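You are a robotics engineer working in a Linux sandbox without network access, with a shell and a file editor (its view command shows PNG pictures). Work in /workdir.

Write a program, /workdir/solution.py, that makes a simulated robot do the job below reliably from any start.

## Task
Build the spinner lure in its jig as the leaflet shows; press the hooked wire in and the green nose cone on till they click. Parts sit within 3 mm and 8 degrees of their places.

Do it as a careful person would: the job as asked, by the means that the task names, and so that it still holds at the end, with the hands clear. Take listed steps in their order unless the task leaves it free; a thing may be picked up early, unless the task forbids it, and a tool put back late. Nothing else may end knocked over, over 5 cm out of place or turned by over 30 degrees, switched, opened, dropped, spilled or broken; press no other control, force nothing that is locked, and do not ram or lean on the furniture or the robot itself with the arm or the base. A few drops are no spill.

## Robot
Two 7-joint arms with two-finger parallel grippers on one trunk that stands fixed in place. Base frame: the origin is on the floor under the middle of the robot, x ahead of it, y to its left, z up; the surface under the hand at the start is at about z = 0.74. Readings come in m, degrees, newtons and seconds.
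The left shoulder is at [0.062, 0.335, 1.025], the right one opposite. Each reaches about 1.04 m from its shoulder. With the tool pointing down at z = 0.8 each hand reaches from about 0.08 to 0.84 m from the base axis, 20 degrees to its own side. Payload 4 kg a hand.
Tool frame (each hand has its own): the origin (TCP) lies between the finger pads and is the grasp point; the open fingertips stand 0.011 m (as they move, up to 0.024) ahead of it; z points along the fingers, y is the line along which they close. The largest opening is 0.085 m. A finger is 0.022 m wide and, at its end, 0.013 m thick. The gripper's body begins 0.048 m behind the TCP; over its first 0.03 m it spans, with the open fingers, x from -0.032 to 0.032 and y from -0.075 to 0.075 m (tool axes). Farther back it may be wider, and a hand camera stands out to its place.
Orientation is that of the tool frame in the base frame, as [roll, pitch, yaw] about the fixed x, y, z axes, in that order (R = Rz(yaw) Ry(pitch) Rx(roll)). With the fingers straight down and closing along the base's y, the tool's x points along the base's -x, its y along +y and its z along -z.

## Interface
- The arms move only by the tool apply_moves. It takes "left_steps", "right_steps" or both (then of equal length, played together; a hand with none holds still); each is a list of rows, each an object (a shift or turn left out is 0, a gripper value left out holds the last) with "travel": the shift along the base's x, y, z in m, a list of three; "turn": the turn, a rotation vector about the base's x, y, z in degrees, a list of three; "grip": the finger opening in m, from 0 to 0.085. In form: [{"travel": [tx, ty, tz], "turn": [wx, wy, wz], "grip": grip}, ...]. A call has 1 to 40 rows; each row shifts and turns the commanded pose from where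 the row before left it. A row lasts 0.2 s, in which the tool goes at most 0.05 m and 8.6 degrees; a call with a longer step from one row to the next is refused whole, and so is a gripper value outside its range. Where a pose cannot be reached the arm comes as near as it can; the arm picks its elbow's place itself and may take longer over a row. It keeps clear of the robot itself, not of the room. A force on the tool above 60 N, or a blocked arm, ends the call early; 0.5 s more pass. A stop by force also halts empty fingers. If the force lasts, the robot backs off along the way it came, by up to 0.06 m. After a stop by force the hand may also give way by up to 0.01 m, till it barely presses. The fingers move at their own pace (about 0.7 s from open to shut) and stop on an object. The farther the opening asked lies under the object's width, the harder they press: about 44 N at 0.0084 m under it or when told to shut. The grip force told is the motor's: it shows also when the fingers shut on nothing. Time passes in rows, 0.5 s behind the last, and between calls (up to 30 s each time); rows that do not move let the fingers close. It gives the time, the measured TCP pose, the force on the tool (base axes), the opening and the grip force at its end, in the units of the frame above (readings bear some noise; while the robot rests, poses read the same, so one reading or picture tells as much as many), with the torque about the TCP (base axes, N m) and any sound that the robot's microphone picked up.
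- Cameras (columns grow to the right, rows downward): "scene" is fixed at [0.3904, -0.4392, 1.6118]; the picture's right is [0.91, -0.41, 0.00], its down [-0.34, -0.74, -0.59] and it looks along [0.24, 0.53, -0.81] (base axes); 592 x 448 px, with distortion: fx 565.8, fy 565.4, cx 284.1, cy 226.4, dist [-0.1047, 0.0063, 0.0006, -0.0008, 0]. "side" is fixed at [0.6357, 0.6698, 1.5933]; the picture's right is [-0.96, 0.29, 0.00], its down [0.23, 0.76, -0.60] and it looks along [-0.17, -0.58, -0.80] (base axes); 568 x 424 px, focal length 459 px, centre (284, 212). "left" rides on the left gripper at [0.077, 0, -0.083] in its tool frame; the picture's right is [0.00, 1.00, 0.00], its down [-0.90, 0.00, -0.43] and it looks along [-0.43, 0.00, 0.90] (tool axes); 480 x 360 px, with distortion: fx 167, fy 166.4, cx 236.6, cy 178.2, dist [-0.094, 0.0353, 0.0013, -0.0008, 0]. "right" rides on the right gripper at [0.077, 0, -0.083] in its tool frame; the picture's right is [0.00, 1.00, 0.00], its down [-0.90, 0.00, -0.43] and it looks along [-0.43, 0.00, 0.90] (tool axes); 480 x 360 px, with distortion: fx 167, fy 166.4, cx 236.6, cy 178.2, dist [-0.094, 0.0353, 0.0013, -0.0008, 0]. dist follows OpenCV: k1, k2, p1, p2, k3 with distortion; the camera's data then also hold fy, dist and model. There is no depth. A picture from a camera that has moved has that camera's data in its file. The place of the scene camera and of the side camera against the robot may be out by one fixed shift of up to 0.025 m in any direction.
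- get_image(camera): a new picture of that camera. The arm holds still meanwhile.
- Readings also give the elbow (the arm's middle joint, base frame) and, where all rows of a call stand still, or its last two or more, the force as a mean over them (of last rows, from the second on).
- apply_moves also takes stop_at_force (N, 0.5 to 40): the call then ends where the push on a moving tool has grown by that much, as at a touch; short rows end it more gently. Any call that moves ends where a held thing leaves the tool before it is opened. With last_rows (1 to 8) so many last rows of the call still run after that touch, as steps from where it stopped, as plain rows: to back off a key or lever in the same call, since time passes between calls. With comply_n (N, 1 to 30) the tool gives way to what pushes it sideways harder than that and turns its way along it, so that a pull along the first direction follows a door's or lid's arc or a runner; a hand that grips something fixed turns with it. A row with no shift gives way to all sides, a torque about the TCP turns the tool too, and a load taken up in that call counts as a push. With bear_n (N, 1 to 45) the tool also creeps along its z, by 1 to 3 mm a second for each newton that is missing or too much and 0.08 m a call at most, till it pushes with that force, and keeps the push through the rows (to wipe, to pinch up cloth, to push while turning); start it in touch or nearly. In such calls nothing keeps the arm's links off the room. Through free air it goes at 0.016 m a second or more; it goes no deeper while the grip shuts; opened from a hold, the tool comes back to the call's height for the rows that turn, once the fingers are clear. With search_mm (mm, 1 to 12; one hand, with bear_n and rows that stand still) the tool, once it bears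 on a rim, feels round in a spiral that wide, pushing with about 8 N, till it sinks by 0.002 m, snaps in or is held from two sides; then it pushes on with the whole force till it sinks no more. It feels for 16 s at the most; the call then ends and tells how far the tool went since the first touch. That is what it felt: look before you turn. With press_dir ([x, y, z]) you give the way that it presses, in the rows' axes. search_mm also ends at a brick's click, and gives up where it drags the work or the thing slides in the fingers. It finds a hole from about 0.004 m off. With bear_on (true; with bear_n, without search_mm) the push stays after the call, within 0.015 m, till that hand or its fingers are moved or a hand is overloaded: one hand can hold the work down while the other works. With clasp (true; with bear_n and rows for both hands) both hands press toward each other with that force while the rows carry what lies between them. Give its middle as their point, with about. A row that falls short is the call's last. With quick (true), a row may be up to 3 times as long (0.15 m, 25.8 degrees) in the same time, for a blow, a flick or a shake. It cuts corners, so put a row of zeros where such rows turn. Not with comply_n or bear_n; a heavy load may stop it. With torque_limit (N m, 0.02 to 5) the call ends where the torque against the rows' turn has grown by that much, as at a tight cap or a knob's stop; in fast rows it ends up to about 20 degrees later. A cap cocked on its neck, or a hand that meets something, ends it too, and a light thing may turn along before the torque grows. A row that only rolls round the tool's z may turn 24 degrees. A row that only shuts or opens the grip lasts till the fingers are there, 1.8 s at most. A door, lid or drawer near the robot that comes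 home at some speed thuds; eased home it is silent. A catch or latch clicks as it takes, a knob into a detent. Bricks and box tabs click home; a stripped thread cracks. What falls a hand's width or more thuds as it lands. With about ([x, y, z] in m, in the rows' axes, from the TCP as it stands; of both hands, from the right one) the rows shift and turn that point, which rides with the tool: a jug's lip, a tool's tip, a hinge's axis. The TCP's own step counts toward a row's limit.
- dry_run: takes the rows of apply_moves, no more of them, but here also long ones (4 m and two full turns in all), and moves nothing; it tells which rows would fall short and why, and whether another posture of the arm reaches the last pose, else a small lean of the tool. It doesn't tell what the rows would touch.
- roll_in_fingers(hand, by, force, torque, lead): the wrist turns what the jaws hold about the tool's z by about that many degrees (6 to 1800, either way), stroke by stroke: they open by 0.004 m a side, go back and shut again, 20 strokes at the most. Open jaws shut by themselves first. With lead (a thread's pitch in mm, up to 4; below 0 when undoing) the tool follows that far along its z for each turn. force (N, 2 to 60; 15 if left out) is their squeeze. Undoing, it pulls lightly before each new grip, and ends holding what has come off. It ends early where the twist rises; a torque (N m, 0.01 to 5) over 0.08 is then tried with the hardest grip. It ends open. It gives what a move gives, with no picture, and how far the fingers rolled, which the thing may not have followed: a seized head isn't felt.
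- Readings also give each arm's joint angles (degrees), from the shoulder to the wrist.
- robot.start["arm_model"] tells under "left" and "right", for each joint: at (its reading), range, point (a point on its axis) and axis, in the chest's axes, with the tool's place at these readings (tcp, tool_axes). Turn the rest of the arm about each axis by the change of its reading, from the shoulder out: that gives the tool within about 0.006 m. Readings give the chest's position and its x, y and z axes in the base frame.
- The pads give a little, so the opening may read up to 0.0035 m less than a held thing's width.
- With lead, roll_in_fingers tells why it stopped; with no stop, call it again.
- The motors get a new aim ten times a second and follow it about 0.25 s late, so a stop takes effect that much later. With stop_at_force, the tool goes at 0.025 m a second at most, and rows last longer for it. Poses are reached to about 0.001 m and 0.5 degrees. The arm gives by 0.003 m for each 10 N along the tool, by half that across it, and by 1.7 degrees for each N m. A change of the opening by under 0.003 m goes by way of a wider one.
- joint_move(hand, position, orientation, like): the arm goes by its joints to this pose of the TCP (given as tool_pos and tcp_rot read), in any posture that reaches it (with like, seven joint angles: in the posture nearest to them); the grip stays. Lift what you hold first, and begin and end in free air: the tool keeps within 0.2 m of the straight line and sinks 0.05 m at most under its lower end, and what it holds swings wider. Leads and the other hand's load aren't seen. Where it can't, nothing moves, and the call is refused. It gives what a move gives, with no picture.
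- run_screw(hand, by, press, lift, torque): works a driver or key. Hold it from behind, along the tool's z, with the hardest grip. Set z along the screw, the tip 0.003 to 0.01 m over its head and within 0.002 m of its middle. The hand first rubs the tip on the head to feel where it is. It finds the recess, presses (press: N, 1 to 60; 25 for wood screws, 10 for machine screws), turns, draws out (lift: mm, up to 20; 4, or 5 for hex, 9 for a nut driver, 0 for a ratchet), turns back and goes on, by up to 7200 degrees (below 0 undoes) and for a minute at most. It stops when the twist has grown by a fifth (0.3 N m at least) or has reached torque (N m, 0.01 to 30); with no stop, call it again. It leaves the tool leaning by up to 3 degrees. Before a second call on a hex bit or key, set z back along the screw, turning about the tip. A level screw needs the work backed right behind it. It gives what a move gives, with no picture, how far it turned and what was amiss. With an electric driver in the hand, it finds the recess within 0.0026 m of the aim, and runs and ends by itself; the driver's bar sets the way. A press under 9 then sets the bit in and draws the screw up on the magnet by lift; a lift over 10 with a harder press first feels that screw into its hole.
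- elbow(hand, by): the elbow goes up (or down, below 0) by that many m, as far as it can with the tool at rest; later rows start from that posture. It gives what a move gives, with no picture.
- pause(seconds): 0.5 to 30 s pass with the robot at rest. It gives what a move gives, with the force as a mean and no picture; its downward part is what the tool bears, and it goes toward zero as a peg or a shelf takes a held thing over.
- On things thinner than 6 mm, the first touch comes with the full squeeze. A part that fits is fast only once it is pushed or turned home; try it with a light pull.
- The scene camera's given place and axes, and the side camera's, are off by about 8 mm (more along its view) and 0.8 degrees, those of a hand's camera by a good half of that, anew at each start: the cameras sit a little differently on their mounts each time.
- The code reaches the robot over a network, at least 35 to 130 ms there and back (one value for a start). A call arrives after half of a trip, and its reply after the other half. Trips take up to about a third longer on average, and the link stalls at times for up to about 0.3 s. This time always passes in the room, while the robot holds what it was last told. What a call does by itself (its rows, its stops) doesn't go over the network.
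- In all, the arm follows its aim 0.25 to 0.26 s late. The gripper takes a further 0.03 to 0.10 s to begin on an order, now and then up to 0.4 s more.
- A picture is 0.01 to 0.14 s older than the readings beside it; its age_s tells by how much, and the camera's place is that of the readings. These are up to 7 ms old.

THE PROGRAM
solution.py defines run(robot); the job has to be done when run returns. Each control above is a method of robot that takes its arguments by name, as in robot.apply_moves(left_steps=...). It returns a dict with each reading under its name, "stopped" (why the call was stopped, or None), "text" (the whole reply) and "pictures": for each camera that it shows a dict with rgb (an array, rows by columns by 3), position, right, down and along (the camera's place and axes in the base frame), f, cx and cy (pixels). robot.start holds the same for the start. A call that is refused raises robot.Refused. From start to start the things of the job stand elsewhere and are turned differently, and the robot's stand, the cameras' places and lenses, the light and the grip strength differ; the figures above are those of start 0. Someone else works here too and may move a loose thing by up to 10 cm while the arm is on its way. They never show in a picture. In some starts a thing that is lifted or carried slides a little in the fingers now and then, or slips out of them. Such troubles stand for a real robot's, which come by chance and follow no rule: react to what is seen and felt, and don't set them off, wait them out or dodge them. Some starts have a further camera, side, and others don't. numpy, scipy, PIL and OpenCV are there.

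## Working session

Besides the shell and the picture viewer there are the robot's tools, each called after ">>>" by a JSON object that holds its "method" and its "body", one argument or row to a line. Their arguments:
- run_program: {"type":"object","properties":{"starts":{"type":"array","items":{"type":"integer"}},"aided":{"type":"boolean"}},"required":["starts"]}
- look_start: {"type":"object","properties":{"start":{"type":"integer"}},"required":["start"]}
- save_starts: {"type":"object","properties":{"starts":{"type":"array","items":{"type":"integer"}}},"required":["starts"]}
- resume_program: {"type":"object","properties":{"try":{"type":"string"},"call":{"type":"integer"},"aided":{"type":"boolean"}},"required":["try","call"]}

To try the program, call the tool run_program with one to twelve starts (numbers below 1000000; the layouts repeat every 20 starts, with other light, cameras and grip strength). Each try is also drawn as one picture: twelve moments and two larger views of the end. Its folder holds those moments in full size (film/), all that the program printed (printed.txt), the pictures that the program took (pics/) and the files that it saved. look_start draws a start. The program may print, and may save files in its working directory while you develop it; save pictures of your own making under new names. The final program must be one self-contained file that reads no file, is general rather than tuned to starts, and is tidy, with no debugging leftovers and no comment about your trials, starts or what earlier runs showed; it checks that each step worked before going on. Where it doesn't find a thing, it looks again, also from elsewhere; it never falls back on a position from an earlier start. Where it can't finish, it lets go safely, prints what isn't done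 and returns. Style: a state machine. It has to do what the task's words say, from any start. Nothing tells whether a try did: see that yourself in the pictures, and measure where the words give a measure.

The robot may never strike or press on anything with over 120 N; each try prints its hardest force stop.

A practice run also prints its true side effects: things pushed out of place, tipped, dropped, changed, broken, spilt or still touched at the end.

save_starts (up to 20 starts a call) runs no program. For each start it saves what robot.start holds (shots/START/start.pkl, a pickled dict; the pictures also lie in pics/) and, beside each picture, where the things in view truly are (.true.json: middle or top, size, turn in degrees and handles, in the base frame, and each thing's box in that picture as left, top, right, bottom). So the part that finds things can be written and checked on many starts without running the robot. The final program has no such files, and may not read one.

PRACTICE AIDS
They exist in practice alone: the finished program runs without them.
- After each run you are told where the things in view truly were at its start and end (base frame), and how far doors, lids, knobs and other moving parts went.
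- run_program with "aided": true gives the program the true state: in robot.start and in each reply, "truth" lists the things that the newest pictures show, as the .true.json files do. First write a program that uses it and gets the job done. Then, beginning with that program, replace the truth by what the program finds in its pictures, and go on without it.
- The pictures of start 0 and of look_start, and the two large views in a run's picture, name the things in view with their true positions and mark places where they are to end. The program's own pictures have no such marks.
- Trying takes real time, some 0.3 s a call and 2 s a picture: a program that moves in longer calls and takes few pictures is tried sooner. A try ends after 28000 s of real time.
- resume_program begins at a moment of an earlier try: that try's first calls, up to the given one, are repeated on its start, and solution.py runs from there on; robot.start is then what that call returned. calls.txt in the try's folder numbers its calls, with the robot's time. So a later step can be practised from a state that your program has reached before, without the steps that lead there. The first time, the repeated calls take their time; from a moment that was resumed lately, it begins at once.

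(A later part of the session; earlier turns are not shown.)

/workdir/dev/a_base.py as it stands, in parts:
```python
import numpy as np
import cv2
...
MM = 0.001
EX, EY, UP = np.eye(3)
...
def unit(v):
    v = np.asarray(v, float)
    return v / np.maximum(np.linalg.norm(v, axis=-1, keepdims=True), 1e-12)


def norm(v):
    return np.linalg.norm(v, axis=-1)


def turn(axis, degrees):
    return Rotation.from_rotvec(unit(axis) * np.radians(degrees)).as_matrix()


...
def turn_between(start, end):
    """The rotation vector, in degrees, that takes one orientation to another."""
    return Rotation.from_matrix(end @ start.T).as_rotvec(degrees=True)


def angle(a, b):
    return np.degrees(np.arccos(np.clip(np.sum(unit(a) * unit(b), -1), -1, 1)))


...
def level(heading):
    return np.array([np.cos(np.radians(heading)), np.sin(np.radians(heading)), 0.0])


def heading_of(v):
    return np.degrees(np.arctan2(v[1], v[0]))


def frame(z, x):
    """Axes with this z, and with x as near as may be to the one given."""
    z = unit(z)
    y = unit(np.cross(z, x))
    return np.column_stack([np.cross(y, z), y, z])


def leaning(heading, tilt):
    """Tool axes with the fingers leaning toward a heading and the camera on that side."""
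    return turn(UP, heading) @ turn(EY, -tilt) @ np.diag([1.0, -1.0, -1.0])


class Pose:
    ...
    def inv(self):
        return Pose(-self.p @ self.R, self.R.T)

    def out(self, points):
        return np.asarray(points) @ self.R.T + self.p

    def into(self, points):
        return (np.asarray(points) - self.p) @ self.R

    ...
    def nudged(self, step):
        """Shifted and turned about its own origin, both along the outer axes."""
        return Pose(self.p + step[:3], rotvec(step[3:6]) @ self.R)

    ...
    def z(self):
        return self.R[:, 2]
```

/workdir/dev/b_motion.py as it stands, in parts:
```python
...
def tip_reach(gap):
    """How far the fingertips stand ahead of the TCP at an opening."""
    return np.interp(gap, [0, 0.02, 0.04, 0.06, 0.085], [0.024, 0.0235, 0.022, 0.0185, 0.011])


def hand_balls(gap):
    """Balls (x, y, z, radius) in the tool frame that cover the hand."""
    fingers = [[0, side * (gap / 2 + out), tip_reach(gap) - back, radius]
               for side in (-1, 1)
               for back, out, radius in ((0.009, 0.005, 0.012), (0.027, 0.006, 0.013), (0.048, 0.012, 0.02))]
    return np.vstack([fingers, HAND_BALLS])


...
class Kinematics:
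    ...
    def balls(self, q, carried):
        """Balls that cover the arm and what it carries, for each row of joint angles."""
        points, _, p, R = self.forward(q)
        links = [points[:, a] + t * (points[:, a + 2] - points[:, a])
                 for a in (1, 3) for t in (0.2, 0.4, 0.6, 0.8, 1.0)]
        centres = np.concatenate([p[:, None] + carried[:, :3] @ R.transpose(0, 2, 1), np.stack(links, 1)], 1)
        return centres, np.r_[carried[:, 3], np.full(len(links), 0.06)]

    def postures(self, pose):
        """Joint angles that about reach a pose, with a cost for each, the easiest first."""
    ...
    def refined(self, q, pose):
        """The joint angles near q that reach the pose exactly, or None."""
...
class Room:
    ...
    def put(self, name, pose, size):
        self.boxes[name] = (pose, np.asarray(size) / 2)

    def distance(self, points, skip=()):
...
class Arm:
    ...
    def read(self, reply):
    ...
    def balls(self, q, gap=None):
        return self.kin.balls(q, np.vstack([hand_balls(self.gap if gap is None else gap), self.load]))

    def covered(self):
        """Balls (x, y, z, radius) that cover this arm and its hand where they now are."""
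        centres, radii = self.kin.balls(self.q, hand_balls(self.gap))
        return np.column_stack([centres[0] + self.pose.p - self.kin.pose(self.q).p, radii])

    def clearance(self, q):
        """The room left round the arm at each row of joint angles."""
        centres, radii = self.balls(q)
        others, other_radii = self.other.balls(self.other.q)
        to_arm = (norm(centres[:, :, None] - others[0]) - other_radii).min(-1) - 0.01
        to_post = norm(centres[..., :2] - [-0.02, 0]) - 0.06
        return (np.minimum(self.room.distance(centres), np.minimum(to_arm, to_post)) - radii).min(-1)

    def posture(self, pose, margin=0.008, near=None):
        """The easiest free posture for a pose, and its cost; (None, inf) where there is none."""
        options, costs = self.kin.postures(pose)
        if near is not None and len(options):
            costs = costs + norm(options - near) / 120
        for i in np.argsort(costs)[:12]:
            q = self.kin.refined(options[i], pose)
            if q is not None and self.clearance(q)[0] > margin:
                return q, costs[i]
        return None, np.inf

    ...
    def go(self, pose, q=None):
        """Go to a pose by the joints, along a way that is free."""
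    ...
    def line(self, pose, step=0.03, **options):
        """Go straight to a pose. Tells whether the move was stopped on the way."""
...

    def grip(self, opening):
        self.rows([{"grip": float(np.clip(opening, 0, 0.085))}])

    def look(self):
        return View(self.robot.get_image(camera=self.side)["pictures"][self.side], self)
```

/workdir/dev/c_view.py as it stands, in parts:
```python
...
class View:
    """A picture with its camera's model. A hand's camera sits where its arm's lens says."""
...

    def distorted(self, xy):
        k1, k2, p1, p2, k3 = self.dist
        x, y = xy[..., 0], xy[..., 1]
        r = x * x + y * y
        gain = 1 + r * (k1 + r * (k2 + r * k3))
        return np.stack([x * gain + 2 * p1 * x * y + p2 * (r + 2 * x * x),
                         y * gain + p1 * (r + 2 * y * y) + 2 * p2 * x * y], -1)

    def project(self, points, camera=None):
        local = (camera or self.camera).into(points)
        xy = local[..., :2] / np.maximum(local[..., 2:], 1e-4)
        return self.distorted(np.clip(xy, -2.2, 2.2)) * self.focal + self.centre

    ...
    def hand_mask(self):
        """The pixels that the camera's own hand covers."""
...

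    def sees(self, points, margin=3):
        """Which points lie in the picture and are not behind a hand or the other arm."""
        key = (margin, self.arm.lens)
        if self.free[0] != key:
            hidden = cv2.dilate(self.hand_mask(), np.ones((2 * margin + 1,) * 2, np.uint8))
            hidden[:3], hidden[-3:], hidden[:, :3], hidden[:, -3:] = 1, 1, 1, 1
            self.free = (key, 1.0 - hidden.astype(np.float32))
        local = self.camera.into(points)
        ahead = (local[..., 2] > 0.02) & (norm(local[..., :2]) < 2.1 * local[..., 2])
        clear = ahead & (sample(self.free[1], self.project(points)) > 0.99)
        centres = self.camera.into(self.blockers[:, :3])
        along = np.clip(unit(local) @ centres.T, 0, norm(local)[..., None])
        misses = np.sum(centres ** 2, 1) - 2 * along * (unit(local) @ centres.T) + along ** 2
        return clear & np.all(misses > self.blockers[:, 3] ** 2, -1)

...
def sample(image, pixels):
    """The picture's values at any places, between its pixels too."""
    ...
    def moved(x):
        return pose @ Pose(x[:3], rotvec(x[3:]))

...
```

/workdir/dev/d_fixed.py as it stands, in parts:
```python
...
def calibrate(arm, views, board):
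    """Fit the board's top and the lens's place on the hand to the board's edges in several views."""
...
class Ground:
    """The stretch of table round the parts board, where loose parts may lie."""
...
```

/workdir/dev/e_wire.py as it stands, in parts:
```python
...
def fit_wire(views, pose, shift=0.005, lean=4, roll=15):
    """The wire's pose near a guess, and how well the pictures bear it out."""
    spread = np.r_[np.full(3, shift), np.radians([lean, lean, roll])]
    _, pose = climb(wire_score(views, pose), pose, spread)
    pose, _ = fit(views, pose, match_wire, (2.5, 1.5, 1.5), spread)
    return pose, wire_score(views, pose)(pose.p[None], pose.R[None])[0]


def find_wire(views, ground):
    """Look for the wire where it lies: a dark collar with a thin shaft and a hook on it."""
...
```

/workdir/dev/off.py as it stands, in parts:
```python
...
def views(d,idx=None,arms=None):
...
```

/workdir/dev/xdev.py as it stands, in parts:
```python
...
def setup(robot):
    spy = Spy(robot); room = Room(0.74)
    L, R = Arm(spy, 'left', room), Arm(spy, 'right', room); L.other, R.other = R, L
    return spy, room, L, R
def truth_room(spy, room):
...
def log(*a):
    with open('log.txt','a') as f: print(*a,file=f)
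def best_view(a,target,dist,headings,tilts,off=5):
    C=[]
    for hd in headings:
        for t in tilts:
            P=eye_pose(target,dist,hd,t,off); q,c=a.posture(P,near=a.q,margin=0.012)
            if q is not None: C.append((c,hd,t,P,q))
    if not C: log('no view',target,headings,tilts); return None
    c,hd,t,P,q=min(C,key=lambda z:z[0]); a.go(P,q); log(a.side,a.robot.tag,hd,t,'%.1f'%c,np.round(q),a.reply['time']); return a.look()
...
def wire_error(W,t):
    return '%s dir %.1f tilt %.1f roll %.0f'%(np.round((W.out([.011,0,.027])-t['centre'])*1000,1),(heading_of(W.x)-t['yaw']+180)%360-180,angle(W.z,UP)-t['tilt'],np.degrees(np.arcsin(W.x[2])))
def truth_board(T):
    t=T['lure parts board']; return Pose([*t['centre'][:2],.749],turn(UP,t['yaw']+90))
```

```bash
cd /workdir/dev; python3 - <<'E'
s=open('b_motion.py').read()
s=s.replace('''    def clearance(self, q):
        """The room left round the arm at each row of joint angles."""
        centres, radii = self.balls(q)
''','''    def clearance(self, q, skip=(), gap=None):
        """The room left round the arm at each row of joint angles."""
        centres, radii = self.balls(q, gap)
''')
s=s.replace("self.room.distance(centres), np.minimum(to_arm","self.room.distance(centres, skip), np.minimum(to_arm")
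s=s.replace('''    def posture(self, pose, margin=0.008, near=None):''','''    def posture(self, pose, margin=0.008, near=None, gap=None):''')
s=s.replace("self.clearance(q)[0] > margin:","self.clearance(q, gap=gap)[0] > margin:")
s=s.replace('''    def grip(self, opening):''','''    def shift(self, by, step=0.03, **options):
        return self.line(self.aim.moved(by), step, **options)

    def settle(self, pose, within=0.4 * MM, tries=4):
        """Correct the aim till the tool is measured to be at a pose."""
        for _ in range(tries):
            rotation = turn_between(self.pose.R, pose.R)
            if norm(pose.p - self.pose.p) < within and norm(rotation) < 0.6:
                return
            self.line(self.aim.nudged([*(pose.p - self.pose.p), *np.radians(rotation) * (norm(rotation) > 0.3)]))

    def grip(self, opening):''')
s=s.replace('''        return View(self.robot.get_image(camera=self.side)["pictures"][self.side], self)
''','''        self.view = View(self.robot.get_image(camera=self.side)["pictures"][self.side], self)
        return self.view

    def look_from(self, points, places, limit=8.0):
        """Take a picture of some points from one of the given places, or give None."""
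        options, middle = [], np.mean(points, 0)
        for rank, place in enumerate(places):
            for heading in range(-180, 180, 20):
                for tilt in (0, 15, 30, 45, 60):
                    axes = leaning(heading, tilt)
                    tool = Pose(place - axes @ self.lens.p, axes)
                    aside = angle(middle - place, axes @ self.lens.z)
                    if aside < 42 and self.view.from_tool(tool).sees(points, 8).all():
                        costs = self.kin.postures(tool)[1]
                        if len(costs):
                            options.append((costs[0] + (aside / 35) ** 2 + 0.3 * rank
                                            + norm(turn_between(self.pose.R, axes)) / 120, tool))
        for cost, tool in sorted(options, key=lambda option: option[0])[:25]:
            q, _ = self.posture(tool, 0.012, self.q)
            if q is not None and cost < limit:
                self.go(tool, q)
                return self.look()
        return None
''')
open('b_motion.py','w').write(s)
s=open('c_view.py').read()
s=s.replace('''    def distorted(self, xy):''','''    def from_tool(self, tool):
        """What this camera would have in view with the tool elsewhere."""
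        self.free = self.free_pixels(8)
        view = copy.copy(self)
        view.tool = tool
        return view

    def distorted(self, xy):''')
s=s.replace('''    def sees(self, points, margin=3):
        """Which points lie in the picture and are not behind a hand or the other arm."""
        key = (margin, self.arm.lens)
        if self.free[0] != key:
            hidden = cv2.dilate(self.hand_mask(), np.ones((2 * margin + 1,) * 2, np.uint8))
            hidden[:3], hidden[-3:], hidden[:, :3], hidden[:, -3:] = 1, 1, 1, 1
            self.free = (key, 1.0 - hidden.astype(np.float32))
''','''    def open_room(self):
        """For each pixel, how far off the camera's own hand and the picture's border are."""
        if self.free[0] is not self.arm.lens:
            hidden = self.hand_mask()
            hidden[0], hidden[-1], hidden[:, 0], hidden[:, -1] = 1, 1, 1, 1
            self.free = (self.arm.lens, cv2.distanceTransform(1 - hidden, cv2.DIST_L2, 3))
        return self.free[1]

    def sees(self, points, margin=3):
        """Which points lie in the picture and are not behind a hand or the other arm."""
''').replace("(sample(self.free[1], self.project(points)) > 0.99)","(sample(self.open_room(), self.project(points)) > margin)")
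s=s.replace("        self.free = self.free_pixels(8)\n","        self.open_room()\n").replace("        view.tool = tool\n","        view.tool, view.blockers = tool, self.arm.other.covered()\n")
open('c_view.py','w').write(s)
s=open('a_base.py').read()
s=s.replace("import numpy as np","import copy\n\nimport numpy as np",1)
s=s.replace('''def heading_of(v):''','''def bearing(heading, slant):
    """The direction that leans from straight up toward a heading."""
    return level(heading) * np.sin(np.radians(slant)) + UP * np.cos(np.radians(slant))


def heading_of(v):''')
open('a_base.py','w').write(s)
E
cat > g_grasp.py <<'E'
# --------------------------------------------------------------------- grasps

def finger_ends(gap):
    """Points in the tool frame on the ends of both fingers."""
    return np.array([[x, side * (gap / 2 + y), tip_reach(gap) - z] for side in (-1, 1)
                     for x in (-0.011, -0.004, 0.004, 0.011) for y, z in ((0, 0), (0.005, 0), (0.01, 0), (0.013, 0.004))])


def ground_room(room, pose, gaps):
    """How far the fingers stay from the table and what is fixed on it, at these openings."""
    return room.distance(pose.out(np.vstack([finger_ends(gap) for gap in gaps])), skip=("parts",)).min()


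def hand_room(pose, gaps, balls):
    """How far the hand stays from some balls, at these openings."""
    if len(balls) == 0:
        return np.inf
    local, least = pose.into(balls[:, :3]), np.inf
    local[:, 1] = np.abs(local[:, 1])
    for gap in gaps:
        over = np.abs(local - [0, gap / 2 + 0.0065, tip_reach(gap) - 0.025]) - [0.011, 0.0065, 0.025]
        to_finger = norm(np.maximum(over, 0)) + np.minimum(over.max(-1), 0)
        rest = hand_balls(gap)[5:]
        to_rest = (norm(local[:, None] - rest[:, :3]) - rest[:, 3]).min(1)
        least = min(least, (np.minimum(to_finger, to_rest) - balls[:, 3]).min())
    return least


def balls_at(pose, balls):
    return np.column_stack([pose.out(balls[:, :3]), balls[:, 3]])


class Grasp:
    """A way to take a thing: the tool's pose, the opening to come with and the width that is gripped."""

    def __init__(self, pose, opening, width, cost):
        self.pose, self.opening, self.width, self.cost = pose, opening, width, cost
        self.above, self.q = pose.moved(0.05 * UP), None


def reachable(arm, grasps, onward=lambda grasp: 0.0):
    """The cheapest grasp that the arm reaches; onward tells the cost of what has to follow it."""
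    best, least = None, np.inf
    for grasp in sorted(grasps, key=lambda grasp: grasp.cost):
        if grasp.cost + 0.3 > least:
            break
        grasp.q, cost = arm.posture(grasp.above, 0.002, gap=grasp.opening)
        if grasp.q is None or grasp.cost + cost > least:
            continue
        low = arm.kin.refined(grasp.q, grasp.pose)
        if low is None or arm.clearance(low, ("parts", "board"), grasp.opening)[0] < -0.009:
            continue
        cost += grasp.cost + onward(grasp)
        if cost < least:
            best, least = grasp, cost
    return best


def wire_grasps(room, wire, others):
    """Grasps from above on the collar or the shaft."""
    down = unit(-UP + wire.z * wire.z[2])
    hook = balls_at(wire, WIRE_BALLS[WIRE_BALLS[:, 0] > 0.004])
    grasps = []
    for along in (0.005, 0.022, -0.022, 0.03, 0.04, 0.05, 0.06):
        width = 2 * (COLLAR_RADIUS if abs(along) < 0.015 else WIRE_RADIUS)
        for spare in (0.016, 0.011, 0.007):
            gaps = np.linspace(width, width + spare, 3)
            for depth in np.arange(0.008, 0.0009, -0.0005):
                pose = Pose(wire.out([0, 0, along]) + down * (depth - tip_reach(width)), frame(down, wire.z))
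                if ground_room(room, pose, gaps) > 0.8 * MM:
                    free = min(hand_room(pose, gaps, others), hand_room(pose, gaps, hook) + 0.002, 0.004)
                    cost = (8 * np.clip(1 - depth / 0.005, 0, 1) ** 2 + 6 * (1 - free / 0.004) ** 2
                            + 15 * abs(along) + 120 * (0.016 - spare))
                    grasps += [Grasp(pose @ Pose([0, 0, 0], turn(UP, roll)), width + spare, width, cost)
                               for roll in (0, 180)]
                    break
    return grasps


E
cat >> xdev.py <<'E'
NAMES=['lure skirt','brass lure body','red bead','lure propeller','yellow bead','nose cone']
def truth_balls(T,skip=()):
    B=[]
    for n in NAMES:
        if n in skip or n not in T: continue
        t=T[n]; c=np.array(t['centre'])
        if 'prop' in n: B+=[[*(c+level(t['yaw'])*u),.0075] for u in (-.021,-.01,0,.01,.021)]
        else: B+=[[*(c+UP*u),t['size'][0]/2] for u in np.array([-1,1])*max(0,t['size'][2]-t['size'][0])/2]
    return np.array(B)
def state(a,what):
    r=a.reply; log('%-14s t %.1f'%(what,r['time']),a.side[0],'p',np.round(a.pose.p*1000,1),'aim-p',np.round((a.aim.p-a.pose.p)*1000,1),'F',a.force,'T',r[a.side+'_wrist_torque'],'gap %.1f'%(a.gap*1000),r[a.side+'_grasp_force'],r['stopped'] or '',{k:v for k,v in r.items() if not k.startswith(('left_','right_','chest')) and k not in('text','time','stopped','truth','pictures')} or '')
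def prelude(robot):
    spy, room, L, R = setup(robot)
    spy.tag='start'; VL,VR=[L.look()],[R.look()]
    truth_room(spy, room); room.put('parts',Pose([.5,.1,.74]),[.7,.8,.07])
    B = np.array(spy.truth['lure parts board']['centre']); B[2]=0.745
    spy.tag='rcal'
    if L.pose.p[1]<B[1]+0.2: L.go(Pose([0.38,B[1]+0.25,1.08],L.pose.R))
    VR+=[best_view(R,B+[0,-.13,0],.24,[150,120],[15,5],10),best_view(R,B+[0,-.10,0],.22,[90,75],[50,45],10),best_view(R,B+[0,-.15,0],.22,[30,45,60],[25,15],10)]
    R.go(Pose([0.36,B[1]-0.62,0.98],leaning(70,20)))
    truth_room(spy, room)
    spy.tag='survey'
    for dy in (0.13,0.0,-0.15): VL.append(best_view(L,B+[0,dy,0],.26,[-90,-80,-100],[25,20],18))
    VL+=[best_view(L,B+[0,-.08,0],.26,[-20,-30],[45,35,25,15],10),best_view(L,B+[0,.08,0],.24,[30,10,-10],[10,0,20],15)]
    VL,VR=[v for v in VL if v],[v for v in VR if v]
    calibrate(R,VR,truth_board(spy.truth)); top,_,_=calibrate(L,VL,truth_board(spy.truth))
    return spy,room,L,R,VL,Ground(top,.74)
E
cat > e5.py <<'E'
def handover_plan(L,R,grip,place):
    best=(np.inf,); keep=L.q,R.q,L.gap,R.gap
    n=unit(grip.p*[1,1,0]-grip.z*[1,1,0]); n=np.array([0,np.sign(-grip.z[1]),0])
    for hd in (-90,-65,-115):
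        for slant in (45,35,55):
            d=bearing(hd,slant); up=unit(UP-d*d[2])
            W=Pose(place,frame(d,np.cross(up*n[1],d)))
            L.q,R.q=keep[:2]; L.gap=.012
            ql,cl=L.posture(W@grip)
            if ql is None: continue
            L.q=ql
            for sx in (1,-1):
                take=Pose([0,0,WIRE_TIP-.006],frame(-UP,sx*EX))
                qr,cr=R.posture((W@take).moved(d*.045),0.0,gap=.025)
                if qr is not None and cl+cr<best[0]: best=(cl+cr,W,take,ql,qr,hd,slant,sx)
    L.q,R.q,L.gap,R.gap=keep
    return best
def run(robot):
    spy,room,L,R,VL,G=prelude(robot); T=spy.truth
    W,sc=find_wire(VL[1:],G); log('wire',sc,wire_error(W,T['hooked wire']))
    spy.tag='wire'; views=[]
    pts=W.out([[0,0,WIRE_TIP],[0,0,0],[BEND,0,WIRE_FOOT],[2*BEND,0,0]]); h=heading_of(W.z)
    for side in (90,-90):
        v=L.look_from(pts,[pts[:3].mean(0)+.17*bearing(h+side+dh,sl) for sl in (35,22) for dh in (0,-30,30)])
        log('view',v is not None,np.round(L.q))
        if v: views.append(v)
    W,sc=fit_wire(views+VL[1:],W,.003,2,8); log('wire',sc,wire_error(W,T['hooked wire']))
    J=np.array(T['lure jig']['centre']); J[2]=.792; place=J+[0,.09,.075]
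    g=reachable(L,wire_grasps(room,W,truth_balls(T)),lambda g:handover_plan(L,R,W.inv()@g.pose,place)[0]*.5)
    log('grasp',W.into(g.pose.p),g.opening,g.cost,np.round(g.q))
    L.grip(g.opening); L.go(g.above,g.q); spy.tag='above'; L.look()
    L.line(g.pose.moved(.012*UP)); L.settle(g.pose.moved(.012*UP)); state(L,'near')
    L.shift(-.012*UP,stop_at_force=3); state(L,'down'); spy.tag='down'; L.look()
    L.grip(0); state(L,'shut'); L.look()
    grip=W.inv()@L.pose
    L.shift(.05*UP); state(L,'lifted'); spy.tag='lifted'; v=L.look()
    W,sc=fit_wire([v],L.pose@grip.inv(),.002,2,10); log('in hand',sc,wire_error(W,spy.truth['hooked wire']),(grip@L.pose.inv()@W).p)
    grip=W.inv()@L.pose; L.load=balls_at(grip.inv(),WIRE_BALLS[::3])
    c,Wh,take,ql,qr,*rest=handover_plan(L,R,grip,place); log('handover',c,rest,np.round(ql),np.round(qr))
    L.go(Wh@grip,ql); R.grip(.025); R.go((Wh@take).moved(Wh.z*.045),qr)
    spy.tag='offer'; vs=[L.look(),R.look()]
    W,sc=fit_wire(vs,L.pose@grip.inv(),.002,2,10); log('offer',sc,wire_error(W,spy.truth['hooked wire']),(grip@L.pose.inv()@W).p)
    R.line((W@take).moved(W.z*.03)); R.settle((W@take).moved(W.z*.03)); R.shift(-W.z*.03,stop_at_force=5); state(R,'round'); R.settle(W@take); 
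    R.grip(0); state(R,'shut'); state(L,'');L.read(R.reply); state(L,'')
    L.grip(g.opening+.01); L.load=np.zeros((0,4)); L.shift(-L.pose.z*.045); R.read(L.reply); state(R,'free')
    take=W.inv()@R.pose
    spy.tag='taken'; vs=[L.look(),R.look()]
    W,sc=fit_wire(vs,R.pose@take.inv(),.002,2,6); log('taken',sc,wire_error(W,spy.truth['hooked wire']),(R.pose.inv()@W).p,np.round(Rotation.from_matrix((take@R.pose.inv()@W).R).as_rotvec(degrees=True),1))
    take=W.inv()@R.pose; R.load=balls_at(take.inv(),WIRE_BALLS[::3])
    L.shift(-L.pose.z*.05+[0,.08,0]); L.grip(.085)
    Wi=Pose(J+[0,BEND,-WIRE_FOOT+.015],frame(UP,-EY))
    R.go(Wi@take); R.settle(Wi@take); log(np.round(R.q))
    pts=np.vstack([Wi.out([[0,0,.05],[0,0,0],[2*BEND,0,0]]),J])
    spy.tag='over'; v=L.look_from(pts,[J+[0,0,.03]+.16*bearing(hd,sl) for sl in (55,45) for hd in (160,140,20,40,120)]); log(v is not None,np.round(L.q))
    vs=[R.look()]+([v] if v else [])
    W,sc=fit_wire(vs,R.pose@take.inv(),.002,1,4); log('over',sc,wire_error(W,spy.truth['hooked wire']),Wi.into(W.p),np.round(turn_between(Wi.R,W.R),1))
    take=W.inv()@R.pose; R.settle(Wi@take)
    for k in range(30):
        st=R.shift(-.002*UP,stop_at_force=20); state(R,'in %d'%k)
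        if st or 'click' in R.reply['text']: log(R.reply['text'][:600].split('time')[0])
        if R.force[2]>28: break
    spy.tag='in'; L.look(); log(spy.truth['hooked wire'])
    for k in range(6):
        st=R.shift(.001*UP); state(R,'pull %d'%k)
        if R.force[2]<-5: break
    R.grip(.02); state(R,'open'); R.load=np.zeros((0,4)); R.shift(.06*UP); L.look(); R.look(); log(spy.truth['hooked wire'],J)
E
cat > build.sh <<'E'
cd /workdir/dev; cat [a-w]_*.py "$@" > ../solution.py; python3 -m py_compile ../solution.py
E
sh build.sh xdev.py e5.py
```

```text
(no output)
```

>>> {"method": "run_program", "body": {
  "starts": [22,39,25],
  "aided": true
}}

```text
start 22: the program ran to its end; ended at 164 s after 126 calls; force stops 0; side effects: none; picture: runs/008_start22/film.png
truly, at the start (base frame, m): lure skirt middle [0.405, 0.281, 0.753], turned -21.0 degrees; brass lure body middle [0.463, 0.193, 0.763], turned 112.0 degrees; red bead middle [0.523, 0.246, 0.747], turned -123.0 degrees; lure propeller middle [0.482, 0.122, 0.756], turned 89.0 degrees; yellow bead middle [0.586, -0.055, 0.746], turned 74.0 degrees; hooked wire middle [0.385, 0.015, 0.752], turned -145.0 degrees; nose cone middle [0.271, 0.119, 0.763], turned -86.0 degrees; lure jig middle [0.41, -0.265, 0.766], turned -90.0 degrees; lure parts board middle [0.374, 0.059, 0.761], turned -90.0 degrees; lure leaflet middle [0.715, -0.009, 0.873], turned -88.0 degrees
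truly, at the end (base frame, m): lure skirt middle [0.405, 0.281, 0.753], turned -21.0 degrees; brass lure body middle [0.463, 0.193, 0.763], turned 112.0 degrees; red bead middle [0.523, 0.246, 0.747], turned -123.0 degrees; lure propeller middle [0.482, 0.122, 0.756], turned 89.0 degrees; yellow bead middle [0.586, -0.055, 0.746], turned 74.0 degrees; hooked wire middle [0.409, -0.264, 0.843], turned -88.0 degrees; nose cone middle [0.271, 0.119, 0.763], turned -86.0 degrees; lure jig middle [0.409, -0.266, 0.766], turned -89.0 degrees; lure parts board middle [0.374, 0.059, 0.761], turned -90.0 degrees; yellow beaded hook middle [0.327, -0.558, 0.756], turned -82.0 degrees; blue beaded hook middle [0.413, -0.576, 0.756], turned -96.0 degrees; red beaded hook middle [0.509, -0.562, 0.756], turned -76.0 degrees; lure leaflet middle [0.715, -0.009, 0.873], turned -88.0 degrees; yellow rig braid middle [0.341, -0.663, 0.75]

start 39: the program ran to its end; ended at 146 s after 105 calls; force stops 0; side effects: none; picture: runs/008_start39/film.png
truly, at the start (base frame, m): lure skirt middle [0.404, -0.03, 0.753], turned 84.0 degrees; brass lure body middle [0.489, 0.201, 0.763], turned 36.0 degrees; red bead middle [0.554, 0.159, 0.747], turned 45.0 degrees; lure propeller middle [0.624, 0.205, 0.747], turned -1.0 degrees; yellow bead middle [0.425, 0.021, 0.755], turned -152.0 degrees; hooked wire middle [0.315, 0.063, 0.749], turned 164.0 degrees; nose cone middle [0.256, 0.078, 0.754], turned 146.0 degrees; lure jig middle [0.41, -0.215, 0.766], turned -90.0 degrees; lure parts board middle [0.42, 0.145, 0.761], turned -90.0 degrees; lure leaflet middle [0.765, -0.039, 0.873], turned -95.0 degrees; red beaded hook middle [0.509, -0.512, 0.756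], turned -76.0 degrees; blue beaded hook middle [0.412, -0.526, 0.756], turned -96.0 degrees; yellow beaded hook middle [0.327, -0.508, 0.756], turned -82.0 degrees
truly, at the end (base frame, m): lure skirt middle [0.404, -0.03, 0.753], turned 84.0 degrees; brass lure body middle [0.489, 0.201, 0.763], turned 36.0 degrees; red bead middle [0.554, 0.159, 0.747], turned 45.0 degrees; lure propeller middle [0.624, 0.205, 0.747], turned -1.0 degrees; yellow bead middle [0.425, 0.021, 0.755], turned -152.0 degrees; hooked wire middle [0.412, -0.103, 0.751], turned 13.0 degrees; nose cone middle [0.263, 0.13, 0.754], turned 145.0 degrees; lure jig middle [0.41, -0.215, 0.766], turned -90.0 degrees; yellow beaded hook middle [0.327, -0.508, 0.756], turned -82.0 degrees; lure parts board middle [0.42, 0.145, 0.761], turned -90.0 degrees; blue beaded hook middle [0.412, -0.526, 0.756], turned -96.0 degrees; red beaded hook middle [0.509, -0.512, 0.756], turned -76.0 degrees; lure leaflet middle [0.765, -0.039, 0.873], turned -95.0 degrees; yellow rig braid middle [0.341, -0.613, 0.75]

start 25: the program ran to its end; ended at 151 s after 119 calls; force stops 0; side effects: none; picture: runs/008_start25/film.png
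truly, at the start (base frame, m): lure skirt middle [0.312, 0.182, 0.762], turned -126.0 degrees; brass lure body middle [0.536, -0.003, 0.754], turned 161.0 degrees; red bead middle [0.562, 0.155, 0.747], turned -139.0 degrees; lure propeller middle [0.453, 0.021, 0.747], turned 157.0 degrees; yellow bead middle [0.338, 0.395, 0.746], turned -105.0 degrees; hooked wire middle [0.515, 0.374, 0.743], turned 85.0 degrees; nose cone middle [0.378, 0.081, 0.763], turned -142.0 degrees; lure jig middle [0.41, -0.165, 0.766], turned -90.0 degrees; lure parts board middle [0.42, 0.195, 0.761], turned -90.0 degrees; lure leaflet middle [0.738, 0.035, 0.873], turned -78.0 degrees
truly, at the end (base frame, m): lure skirt middle [0.312, 0.182, 0.762], turned -126.0 degrees; brass lure body middle [0.536, -0.003, 0.754], turned 161.0 degrees; red bead middle [0.562, 0.155, 0.747], turned -139.0 degrees; lure propeller middle [0.453, 0.021, 0.747], turned 157.0 degrees; yellow bead middle [0.338, 0.395, 0.746], turned -105.0 degrees; hooked wire middle [0.392, -0.042, 0.75], turned 23.0 degrees; nose cone middle [0.378, 0.081, 0.763], turned -142.0 degrees; lure jig middle [0.41, -0.165, 0.766], turned -90.0 degrees; lure parts board middle [0.42, 0.195, 0.761], turned -90.0 degrees; yellow beaded hook middle [0.327, -0.458, 0.756], turned -82.0 degrees; blue beaded hook middle [0.412, -0.476, 0.756], turned -96.0 degrees; red beaded hook middle [0.509, -0.462, 0.756], turned -76.0 degrees; lure leaflet middle [0.738, 0.035, 0.873], turned -78.0 degrees
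```

```bash
cd /workdir/runs; grep -v 'rcal\|survey' 008_start22/log.txt | cut -c1-230; for s in 39 25; do echo; grep -v 'rcal\|survey\|^in [0-9]\|^pull' 008_start$s/log.txt | cut -c1-230; done
```

```text
wire 0.7344414568009286 [-0.3  0.2  1.4] dir 0.1 tilt -0.5 roll -10
view True [  78.   52.    1.   95.   43.   65. -147.]
view True [  27.   43.  -22.   93.   20.   48. -118.]
wire 0.7562071222688674 [-0.4 -0.3  1.4] dir 0.4 tilt -0.5 roll -13
grasp [-0.0039  0.0173  0.005 ] 0.028 0.075 [  15.   46.  -46.   99. -139.  -52.  -24.]
near           t 70.4 l p [405.4   3.1 786. ] aim-p [ 0.5  0.8 -0.1] F [0.2 0.1 0.3] T [0.0, 0.0, -0.01] gap 28.1 0.1  {"left joints allow a turn about the tool's z of": [220.0, -180.0]}
down           t 71.5 l p [405.    4.  773.3] aim-p [ 0.9 -0.1  0.6] F [-1.   0.5 -0.4] T [0.0, -0.08, 0.01] gap 28.1 0.1  {"left joints allow a turn about the tool's z of": [220.0, -180.0]}
shut           t 72.7 l p [405.1   3.7 773.5] aim-p [0.8 0.2 0.4] F [ 0.8 -0.4  0.6] T [-0.04, -0.01, 0.0] gap 11.6 21.4  {"left joints allow a turn about the tool's z of": [220.0, -180.0]}
lifted         t 73.7 l p [405.2   4.8 823.6] aim-p [ 0.7 -0.9  0.3] F [ 0.1 -0.2  0. ] T [0.01, -0.02, 0.01] gap 11.6 22.3  {"left joints allow a turn about the tool's z of": [220.0, -180.0]}
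in hand 0.16536563139006094 [-1.3  4.   0.9] dir -0.8 tilt -0.1 roll -46 [0.0017 0.0057 0.003 ]
handover 0.008888888888888889 [-65, 35, 1] [  62.   56.  -29.  107.  110.   81. -127.] [-30.  31. -30.  91. -16.  79.  32.]
offer 0.5345657476253372 [ 2.4 -3.6  2.7] dir -12.8 tilt 0.2 roll 9 [ 0.0019 -0.0053  0.0012]
round          t 106.6 r p [ 442.9 -230.1  955.8] aim-p [-0.  -0.9 -0.2] F [-0.2  0.   0. ] T [-0.05, 0.01, 0.02] gap 24.8 0.0  {"right joints allow a turn about the tool's z of": [250.0, -200.0]}
shut           t 110.8 r p [ 442.4 -230.7  955.6] aim-p [ 0.1  0.3 -0.8] F [ 0.   0.1 -0.7] T [-0.1, -0.05, -0.01] gap 2.9 17.1  {"right joints allow a turn about the tool's z of": [250.0, -200.0]}
               t 93.8 l p [ 399.4 -176.   872.4] aim-p [-0.4  0.1  0.6] F [ 0.6 -0.3 -1.2] T [0.01, -0.04, -0.03] gap 11.6 21.4  
               t 110.8 l p [ 399.4 -175.5  873. ] aim-p [-0.4 -0.4 -0. ] F [0.4 0.2 1.5] T [0.0, 0.01, 0.07] gap 11.6 21.8  {"right joints allow a turn about the tool's z of": [250.0, -200.0]}
free           t 112.9 r p [ 442.4 -230.6  955.6] aim-p [ 0.1  0.2 -0.8] F [0.6 0.6 0.2] T [0.01, 0.01, -0.02] gap 2.9 17.0  {"left joints allow a turn about the tool's z of": [300.0, -50.0]}
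taken 0.5157093460088665 [ 0.9  2.  -1.9] dir -3.5 tilt 0.7 roll 15 [ 0.0029 -0.0002  0.1148] [ 0.  -1.2 10.3]
[ -26.   16.  -47.  106.   12.   63. -125.]
True [  65.   61.  -36.  100.  110.   80. -145.]
over 0.5602940942519592 [ 0.4 -0.5 -1.8] dir -3.3 tilt 3.0 roll 4 [ 0.0012  0.002  -0.0009] [-3.7 -1.6  0.8]
in 0           t 135.3 r p [ 411.2 -258.2  980.8] aim-p [ 0.1 -0.1  0.1] F [ 0.   0.1 -0.6] T [-0.01, -0.05, 0.0] gap 2.9 16.5  {"right joints allow a turn about the tool's z of": [60.0, -360.0]}
in 1           t 136.0 r p [ 411.3 -258.   979.5] aim-p [-0.  -0.3 -0.6] F [ 0.3 -0.3  1. ] T [0.01, 0.0, -0.01] gap 2.9 17.2  {"right joints allow a turn about the tool's z of": [60.0, -360.0]}
in 2           t 136.8 r p [ 411.4 -258.1  976.6] aim-p [-0.1 -0.2  0.3] F [ 0.  -0.5  0.8] T [0.0, 0.01, -0.01] gap 2.9 17.0  {"right joints allow a turn about the tool's z of": [60.0, -360.0]}
in 3           t 137.5 r p [ 411.2 -258.   974.7] aim-p [ 0.1 -0.3  0.2] F [ 0.  -0.8 -0.1] T [-0.02, -0.03, 0.03] gap 2.9 17.3  {"right joints allow a turn about the tool's z of": [60.0, -360.0]}
in 4           t 138.3 r p [ 411.5 -258.2  973.4] aim-p [-0.2 -0.1 -0.5] F [-0.8 -1.  -0.3] T [0.02, 0.02, 0.01] gap 2.9 16.9  {"right joints allow a turn about the tool's z of": [60.0, -360.0]}
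in 5           t 139.1 r p [ 411.4 -258.1  970.9] aim-p [-0.1 -0.2 -0. ] F [ 0.2 -0.7 -0.3] T [0.03, 0.02, -0.02] gap 2.9 16.5  {"right joints allow a turn about the tool's z of": [60.0, -360.0]}
in 6           t 139.8 r p [ 411.5 -258.   969.3] aim-p [-0.2 -0.3 -0.4] F [0.8 0.6 0.5] T [0.03, -0.03, 0.04] gap 2.9 17.3  {"right joints allow a turn about the tool's z of": [60.0, -360.0]}
in 7           t 140.6 r p [ 411.6 -258.1  967.6] aim-p [-0.3 -0.2 -0.7] F [-0.7  0.5 -0.9] T [-0.01, 0.03, 0.0] gap 2.9 17.0  {"right joints allow a turn about the tool's z of": [60.0, -360.0]}
in 8           t 141.3 r p [ 411.3 -258.1  965.1] aim-p [-0.  -0.2 -0.2] F [ 0.2 -0.1  0.8] T [-0.03, -0.02, 0.0] gap 2.9 16.9  {"right joints allow a turn about the tool's z of": [60.0, -360.0]}
in 9           t 142.1 r p [ 411.9 -258.   962.9] aim-p [-0.6 -0.3 -0. ] F [ 0.9 -0.7  0.8] T [0.0, -0.1, 0.02] gap 2.9 16.5  {"right joints allow a turn about the tool's z of": [60.0, -360.0]}
in 10          t 142.9 r p [ 412.  -258.3  960.9] aim-p [-0.7 -0.  -0. ] F [0.5 0.2 1.1] T [-0.02, -0.12, -0.01] gap 2.9 16.8  {"right joints allow a turn about the tool's z of": [60.0, -360.0]}
in 11          t 143.6 r p [ 412.4 -258.2  959.2] aim-p [-1.1 -0.1 -0.3] F [1.9 0.3 0.1] T [-0.02, -0.14, -0.01] gap 2.9 16.7  {"right joints allow a turn about the tool's z of": [60.0, -360.0]}
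in 12          t 144.4 r p [ 411.9 -258.4  957.9] aim-p [-0.6  0.1 -1. ] F [ 1.3 -0.6  1.5] T [-0.02, -0.17, -0.01] gap 2.9 16.6  {"right joints allow a turn about the tool's z of": [60.0, -360.0]}
in 13          t 145.1 r p [ 411.7 -258.2  955.7] aim-p [-0.4 -0.1 -0.8] F [1.8 0.2 1.8] T [-0.12, -0.15, -0.01] gap 3.4 16.6  {"right joints allow a turn about the tool's z of": [60.0, -360.0]}
in 14          t 145.9 r p [ 412.  -258.1  954.1] aim-p [-0.7 -0.2 -1.2] F [ 0.3 -0.3  2.3] T [-0.12, -0.13, -0.02] gap 3.4 16.6  {"right joints allow a turn about the tool's z of": [60.0, -360.0]}
in 15          t 146.7 r p [ 411.5 -257.4  951.1] aim-p [-0.2 -0.9 -0.2] F [ 2.5 -0.5  0.8] T [-0.16, -0.23, -0.02] gap 3.4 17.4  {"right joints allow a turn about the tool's z of": [60.0, -360.0]}
in 16          t 147.4 r p [ 412.1 -257.6  949.5] aim-p [-0.8 -0.7 -0.6] F [ 2.3 -0.9  0.8] T [-0.08, -0.2, -0.01] gap 3.4 17.2  {"right joints allow a turn about the tool's z of": [60.0, -360.0]}
in 17          t 148.2 r p [ 412.4 -257.9  947.6] aim-p [-1.1 -0.4 -0.7] F [1.2 0.2 1.3] T [-0.1, -0.19, -0.01] gap 3.4 16.9  {"right joints allow a turn about the tool's z of": [60.0, -360.0]}
in 18          t 148.9 r p [ 411.8 -258.1  945.3] aim-p [-0.5 -0.2 -0.4] F [1.5 0.  0.5] T [-0.06, -0.2, 0.0] gap 3.4 17.1  {"right joints allow a turn about the tool's z of": [60.0, -360.0]}
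in 19          t 149.7 r p [ 411.6 -258.   943.5] aim-p [-0.3 -0.3 -0.6] F [ 1.4 -1.   0.2] T [-0.06, -0.27, -0.02] gap 3.4 17.0  {"right joints allow a turn about the tool's z of": [60.0, -360.0]}
in 20          t 150.4 r p [ 412.2 -257.8  941.2] aim-p [-0.9 -0.5 -0.3] F [ 0.8 -0.4  0.1] T [-0.06, -0.19, 0.0] gap 3.4 16.7  {"right joints allow a turn about the tool's z of": [60.0, -360.0]}
in 21          t 151.2 r p [ 412.5 -257.9  939.6] aim-p [-1.2 -0.4 -0.7] F [ 0.8 -0.7  0.5] T [-0.05, -0.17, -0.05] gap 3.4 17.0  {"right joints allow a turn about the tool's z of": [60.0, -360.0]}
in 22          t 152.0 r p [ 412.2 -258.4  937.1] aim-p [-0.9  0.1 -0.2] F [1.7 0.  0.4] T [-0.03, -0.17, -0.06] gap 3.4 16.8  {"right joints allow a turn about the tool's z of": [60.0, -360.0]}
in 23          t 152.7 r p [ 412.  -258.6  935.3] aim-p [-0.7  0.3 -0.4] F [ 2.2 -0.6  1.1] T [0.01, -0.22, 0.02] gap 3.4 17.4  {"right joints allow a turn about the tool's z of": [60.0, -360.0]}
in 24          t 153.5 r p [ 412.4 -258.8  933. ] aim-p [-1.1  0.5 -0.1] F [ 1.2 -0.1  0.6] T [-0.02, -0.2, 0.01] gap 3.4 16.9  {"right joints allow a turn about the tool's z of": [60.0, -360.0]}
in 25          t 154.2 r p [ 412.4 -258.7  931.1] aim-p [-1.1  0.4 -0.2] F [0.6 0.9 0.7] T [-0.02, -0.18, -0.01] gap 3.4 16.8  {"right joints allow a turn about the tool's z of": [60.0, -360.0]}
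in 26          t 155.0 r p [ 412.4 -258.4  930.3] aim-p [-1.1  0.1 -1.4] F [ 0.9 -1.1  2.4] T [-0.06, -0.19, 0.0] gap 3.4 16.9  {"right joints allow a turn about the tool's z of": [60.0, -360.0]}
in 27          t 155.8 r p [ 411.3 -256.5  928.9] aim-p [-0.  -1.8 -2. ] F [-1.   2.9  4.3] T [-0.12, -0.24, -0.03] gap 3.4 17.2  {"right joints allow a turn about the tool's z of": [60.0, -360.0], 'heard': 'snap'}
in 28          t 156.5 r p [ 411.3 -256.4  928.9] aim-p [-0.  -1.9 -4. ] F [-0.8  1.7 10.1] T [-0.09, -0.23, 0.0] gap 3.4 17.5  {"right joints allow a turn about the tool's z of": [60.0, -360.0]}
in 29          t 157.3 r p [ 411.4 -256.3  928. ] aim-p [-0.1 -2.  -5.1] F [-2.2  1.7 12.5] T [-0.01, -0.17, 0.0] gap 3.4 17.2  {"right joints allow a turn about the tool's z of": [60.0, -360.0]}
{'name': 'hooked wire', 'centre': [0.411, -0.264, 0.843], 'size': [0.034, 0.012, 0.175], 'yaw': -89.0, 'tilt': 1, 'foot_top_z': [0.755, 0.931]}
pull 0         t 158.1 r p [ 411.4 -256.4  927.9] aim-p [-0.1 -1.9 -4. ] F [-1.5  2.8  9.2] T [0.03, -0.25, 0.02] gap 3.4 17.8  {"right joints allow a turn about the tool's z of": [60.0, -360.0]}
pull 1         t 158.9 r p [ 411.3 -256.4  927.9] aim-p [-0.  -1.9 -3. ] F [-1.5  3.   7.5] T [0.0, -0.22, 0.0] gap 3.4 16.7  {"right joints allow a turn about the tool's z of": [60.0, -360.0]}
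pull 2         t 159.6 r p [ 411.3 -256.5  927.9] aim-p [-0.  -1.8 -2. ] F [-0.8  3.8  5.6] T [0.02, -0.31, -0.01] gap 3.4 17.5  {"right joints allow a turn about the tool's z of": [60.0, -360.0]}
pull 3         t 160.4 r p [ 411.4 -256.5  927.9] aim-p [-0.1 -1.8 -1. ] F [-1.2  3.6  2.1] T [0.04, -0.31, 0.0] gap 3.4 17.0  {"right joints allow a turn about the tool's z of": [60.0, -360.0]}
pull 4         t 161.2 r p [ 411.2 -256.7  928. ] aim-p [ 0.1 -1.6 -0.1] F [0.1 4.  0. ] T [0.03, -0.26, -0.01] gap 3.4 16.9  {"right joints allow a turn about the tool's z of": [60.0, -360.0]}
pull 5         t 161.9 r p [ 410.6 -257.4  928. ] aim-p [ 0.7 -0.9  0.9] F [-1.5  1.9 -1.8] T [0.0, -0.25, 0.0] gap 3.4 17.1  {"right joints allow a turn about the tool's z of": [60.0, -360.0]}
open           t 162.9 r p [ 411.2 -258.2  929.1] aim-p [ 0.1 -0.1 -0.2] F [ 0.  -1.  -0.3] T [-0.02, -0.03, -0.01] gap 19.8 0.1  {"right joints allow a turn about the tool's z of": [60.0, -360.0]}
{'name': 'hooked wire', 'centre': [0.409, -0.264, 0.843], 'size': [0.034, 0.012, 0.175], 'yaw': -88.0, 'tilt': 0, 'foot_top_z': [0.756, 0.931]} [ 0.41  -0.265  0.792]

wire 0.6813514125708796 [-0.2 -0.1  2. ] dir -1.2 tilt -0.8 roll -31
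view True [ 19.  43. -51. 117.  49.  45. 120.]
view True [ 40.  34. -12. 112.  12.  35. -59.]
wire 0.7435321333736646 [-0.4  0.   1.2] dir -0.7 tilt -0.2 roll -31
grasp [-0.0094  0.0156  0.005 ] 0.028 0.075 [  37.   31.  -15.  115.   14.   36. -135.]
near           t 70.1 l p [317.7  39.2 785.9] aim-p [-0.3 -0.1  0.1] F [0.2 0.8 0. ] T [0.0, -0.01, 0.01] gap 28.2 0.0  {"left joints allow a turn about the tool's z of": [360.0, -120.0]}
down           t 71.1 l p [316.8  39.5 773. ] aim-p [ 0.6 -0.4  1. ] F [ 0.2 -0.5 -0.9] T [-0.01, 0.03, -0.04] gap 28.2 0.1  {"left joints allow a turn about the tool's z of": [360.0, -120.0]}
shut           t 72.4 l p [317.1  39.8 773.2] aim-p [ 0.3 -0.7  0.8] F [0.1 0.7 0. ] T [-0.03, -0.01, 0.0] gap 12.3 40.0  {"left joints allow a turn about the tool's z of": [360.0, -120.0]}
lifted         t 73.4 l p [316.9  38.9 824.7] aim-p [ 0.5  0.2 -0.7] F [-0.7  0.5  0.4] T [0.03, 0.02, 0.0] gap 12.3 40.2  {"left joints allow a turn about the tool's z of": [360.0, -120.0]}
in hand 0.34969070191318924 [-1.2  1.1 -5.2] dir -0.4 tilt 0.6 roll -28 [ 0.0046 -0.0043  0.0006]
handover 0.08023497412103595 [-65, 55, 1] [ 43.  40. -39. 114. 100.  54. -95.] [-34.  48. -33.  86. -23.  83.  38.]
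offer 0.5842678875285872 [-0.3 -2.   2.2] dir -4.2 tilt 1.4 roll -7 [-0.0043  0.0067  0.0017]
round          t 89.0 r p [ 441.8 -204.7  934.7] aim-p [ 0.8 -0.4  0.1] F [-0.3 -0.1  0.5] T [0.01, 0.03, 0.02] gap 24.9 0.0  {"right joints allow a turn about the tool's z of": [240.0, -230.0]}
shut           t 92.5 r p [ 442.7 -205.7  935.2] aim-p [0.2 0.  0.1] F [ 0.7 -0.5  0.2] T [-0.2, -0.18, -0.08] gap 2.9 34.5  {"right joints allow a turn about the tool's z of": [240.0, -230.0]}
               t 79.7 l p [ 395.7 -123.1  886. ] aim-p [ 0.  -0.   0.2] F [ 0.2  0.  -0.4] T [0.03, -0.03, -0.01] gap 12.3 39.9  
               t 92.5 l p [ 395.6 -123.   886.6] aim-p [ 0.1 -0.1 -0.4] F [ 0.4 -0.2  1.3] T [0.08, 0.09, 0.09] gap 12.3 39.8  {"right joints allow a turn about the tool's z of": [240.0, -230.0]}
free           t 94.6 r p [ 442.7 -205.7  935. ] aim-p [0.2 0.  0.3] F [0.1 0.  0.3] T [-0.01, -0.05, 0.0] gap 2.9 34.4  {"left joints allow a turn about the tool's z of": [270.0, -80.0]}
taken 0.7642441939449671 [-0.9  0.4 -0.5] dir -2.1 tilt 0.2 roll -2 [ 0.0009 -0.0006  0.112 ] [-0.1 -0.6  6.2]
[ -15.   18.  -45.  104.   14.   64. -131.]
True [  63.   61.  -36.  109.  112.   82. -152.]
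over 0.5370793873906197 [-3.1 -1.   1.2] dir -8.7 tilt 3.0 roll 2 [ 0.0019 -0.0033  0.0013] [-2.   2.3 -4.7]

{'name': 'hooked wire', 'centre': [0.412, -0.209, 0.878], 'size': [0.034, 0.012, 0.175], 'yaw': -102.0, 'tilt': 3, 'foot_top_z': [0.79, 0.967]}
open           t 145.1 r p [ 409.7 -200.6  944.6] aim-p [ 1.  -0.3  4.5] F [ 0.5  0.6 -0.3] T [0.01, 0.0, 0.01] gap 19.7 0.1  {"right joints allow a turn about the tool's z of": [60.0, -360.0], 'heard': 'thud'}
{'name': 'hooked wire', 'centre': [0.412, -0.103, 0.751], 'size': [0.034, 0.012, 0.175], 'yaw': 13.0, 'tilt': 97, 'foot_top_z': [0.735, 0.768]} [ 0.41  -0.215  0.792]

wire 0.5525560873818959 [ 0.6  0.6 -0.7] dir 0.5 tilt 1.6 roll -14
view True [-27.  37. -23. 108.  22.  40. -69.]
view True [-26.  40. -37. 108.  35.  44.  49.]
wire 0.6368321437585371 [0.7 1.1 0.8] dir 0.3 tilt 0.3 roll -11
grasp [-0.0042  0.0205  0.06  ] 0.019 2.180000000000006 [-24.  46. -34.  92.  30.  53. -16.]
near           t 61.6 l p [548.5 361.5 777.6] aim-p [ 0.  -0.3  0.5] F [-0.3  0.5 -0.7] T [0.03, 0.01, 0.0] gap 19.2 0.1  {"left joints allow a turn about the tool's z of": [220.0, -230.0]}
down           t 62.6 l p [548.9 361.3 765.6] aim-p [-0.4 -0.1  0.5] F [0.  0.2 0.7] T [-0.04, 0.01, 0.02] gap 19.2 0.0  {"left joints allow a turn about the tool's z of": [220.0, -230.0]}
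shut           t 63.9 l p [548.9 361.2 765.8] aim-p [-0.4  0.   0.3] F [-1.1 -0.5  0.6] T [0.01, -0.01, 0.0] gap 2.8 24.9  {"left joints allow a turn about the tool's z of": [220.0, -230.0]}
lifted         t 64.9 l p [548.  360.9 815.3] aim-p [0.5 0.3 0.8] F [ 0.   0.2 -1.1] T [0.01, -0.06, -0.03] gap 2.8 25.0  {"left joints allow a turn about the tool's z of": [220.0, -230.0]}
in hand 0.09018543235085032 [  0.8   2.6 -11.6] dir 0.1 tilt 3.7 roll -7 [ 0.0042 -0.0113  0.0014]
handover 0.2540804378924651 [-65, 55, 1] [  5.  42. -67. 116.  96.  36. -70.] [-24.  44. -23.  89. -31.  81.  42.]
offer 0.3962965505952771 [ 2.  -2.9  2.7] dir -2.1 tilt -0.6 roll -6 [-0.0017  0.0101  0.0021]
round          t 81.3 r p [ 438.6 -149.   944.9] aim-p [ 1.5 -0.   0.2] F [-0.7  0.6  1. ] T [0.03, 0.02, 0.03] gap 25.0 0.1  {"right joints allow a turn about the tool's z of": [230.0, -240.0]}
shut           t 85.5 r p [ 440.6 -148.1  945.3] aim-p [ 0.  -0.7 -0. ] F [ 1.5 -0.1 -0.3] T [0.06, -0.03, -0.01] gap 2.7 24.5  {"right joints allow a turn about the tool's z of": [230.0, -240.0]}
               t 70.1 l p [ 414.8 -101.6  929.4] aim-p [ 0.5  0.4 -0.2] F [-0.2 -0.9 -0.2] T [0.03, 0.03, 0.03] gap 2.8 25.0  
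               t 85.5 l p [ 415.3 -101.1  929.4] aim-p [-0.  -0.1 -0.2] F [-2.4 -0.8 -0.4] T [-0.05, -0.02, -0.03] gap 2.8 24.7  {"right joints allow a turn about the tool's z of": [230.0, -240.0]}
free           t 87.5 r p [ 440.3 -148.   945.3] aim-p [ 0.3 -0.8 -0. ] F [-0.9 -0.1 -0.4] T [-0.03, -0.03, 0.0] gap 2.7 24.1  {"left joints allow a turn about the tool's z of": [240.0, -260.0]}
taken 0.7023823381889434 [0.7 0.6 1.4] dir 3.2 tilt 0.4 roll -2 [-0.0021 -0.0002  0.1114] [-0.   1.1  6.8]
[  -3.   21.  -42.  100.   16.   66. -140.]
True [ 72.  56. -27. 104. -91. -82.  24.]
over 0.5855789499724966 [-1.5 -4.5 -3. ] dir 1.3 tilt 3.3 roll -1 [ 0.0039 -0.0032 -0.0043] [ 1.2  3.  -3.7]
{'name': 'hooked wire', 'centre': [0.411, -0.153, 0.878], 'size': [0.034, 0.012, 0.175], 'yaw': -92.0, 'tilt': 6, 'foot_top_z': [0.789, 0.967]}
open           t 149.9 r p [ 406.5 -144.3  930. ] aim-p [-0.3 -1.5 -1.6] F [-0.7  0.6 -0.6] T [-0.02, 0.01, -0.01] gap 19.8 0.1  {"right joints allow a turn about the tool's z of": [40.0, -360.0]}
{'name': 'hooked wire', 'centre': [0.392, -0.042, 0.75], 'size': [0.034, 0.012, 0.175], 'yaw': 23.0, 'tilt': 96, 'foot_top_z': [0.734, 0.766]} [ 0.41  -0.165  0.792]
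```

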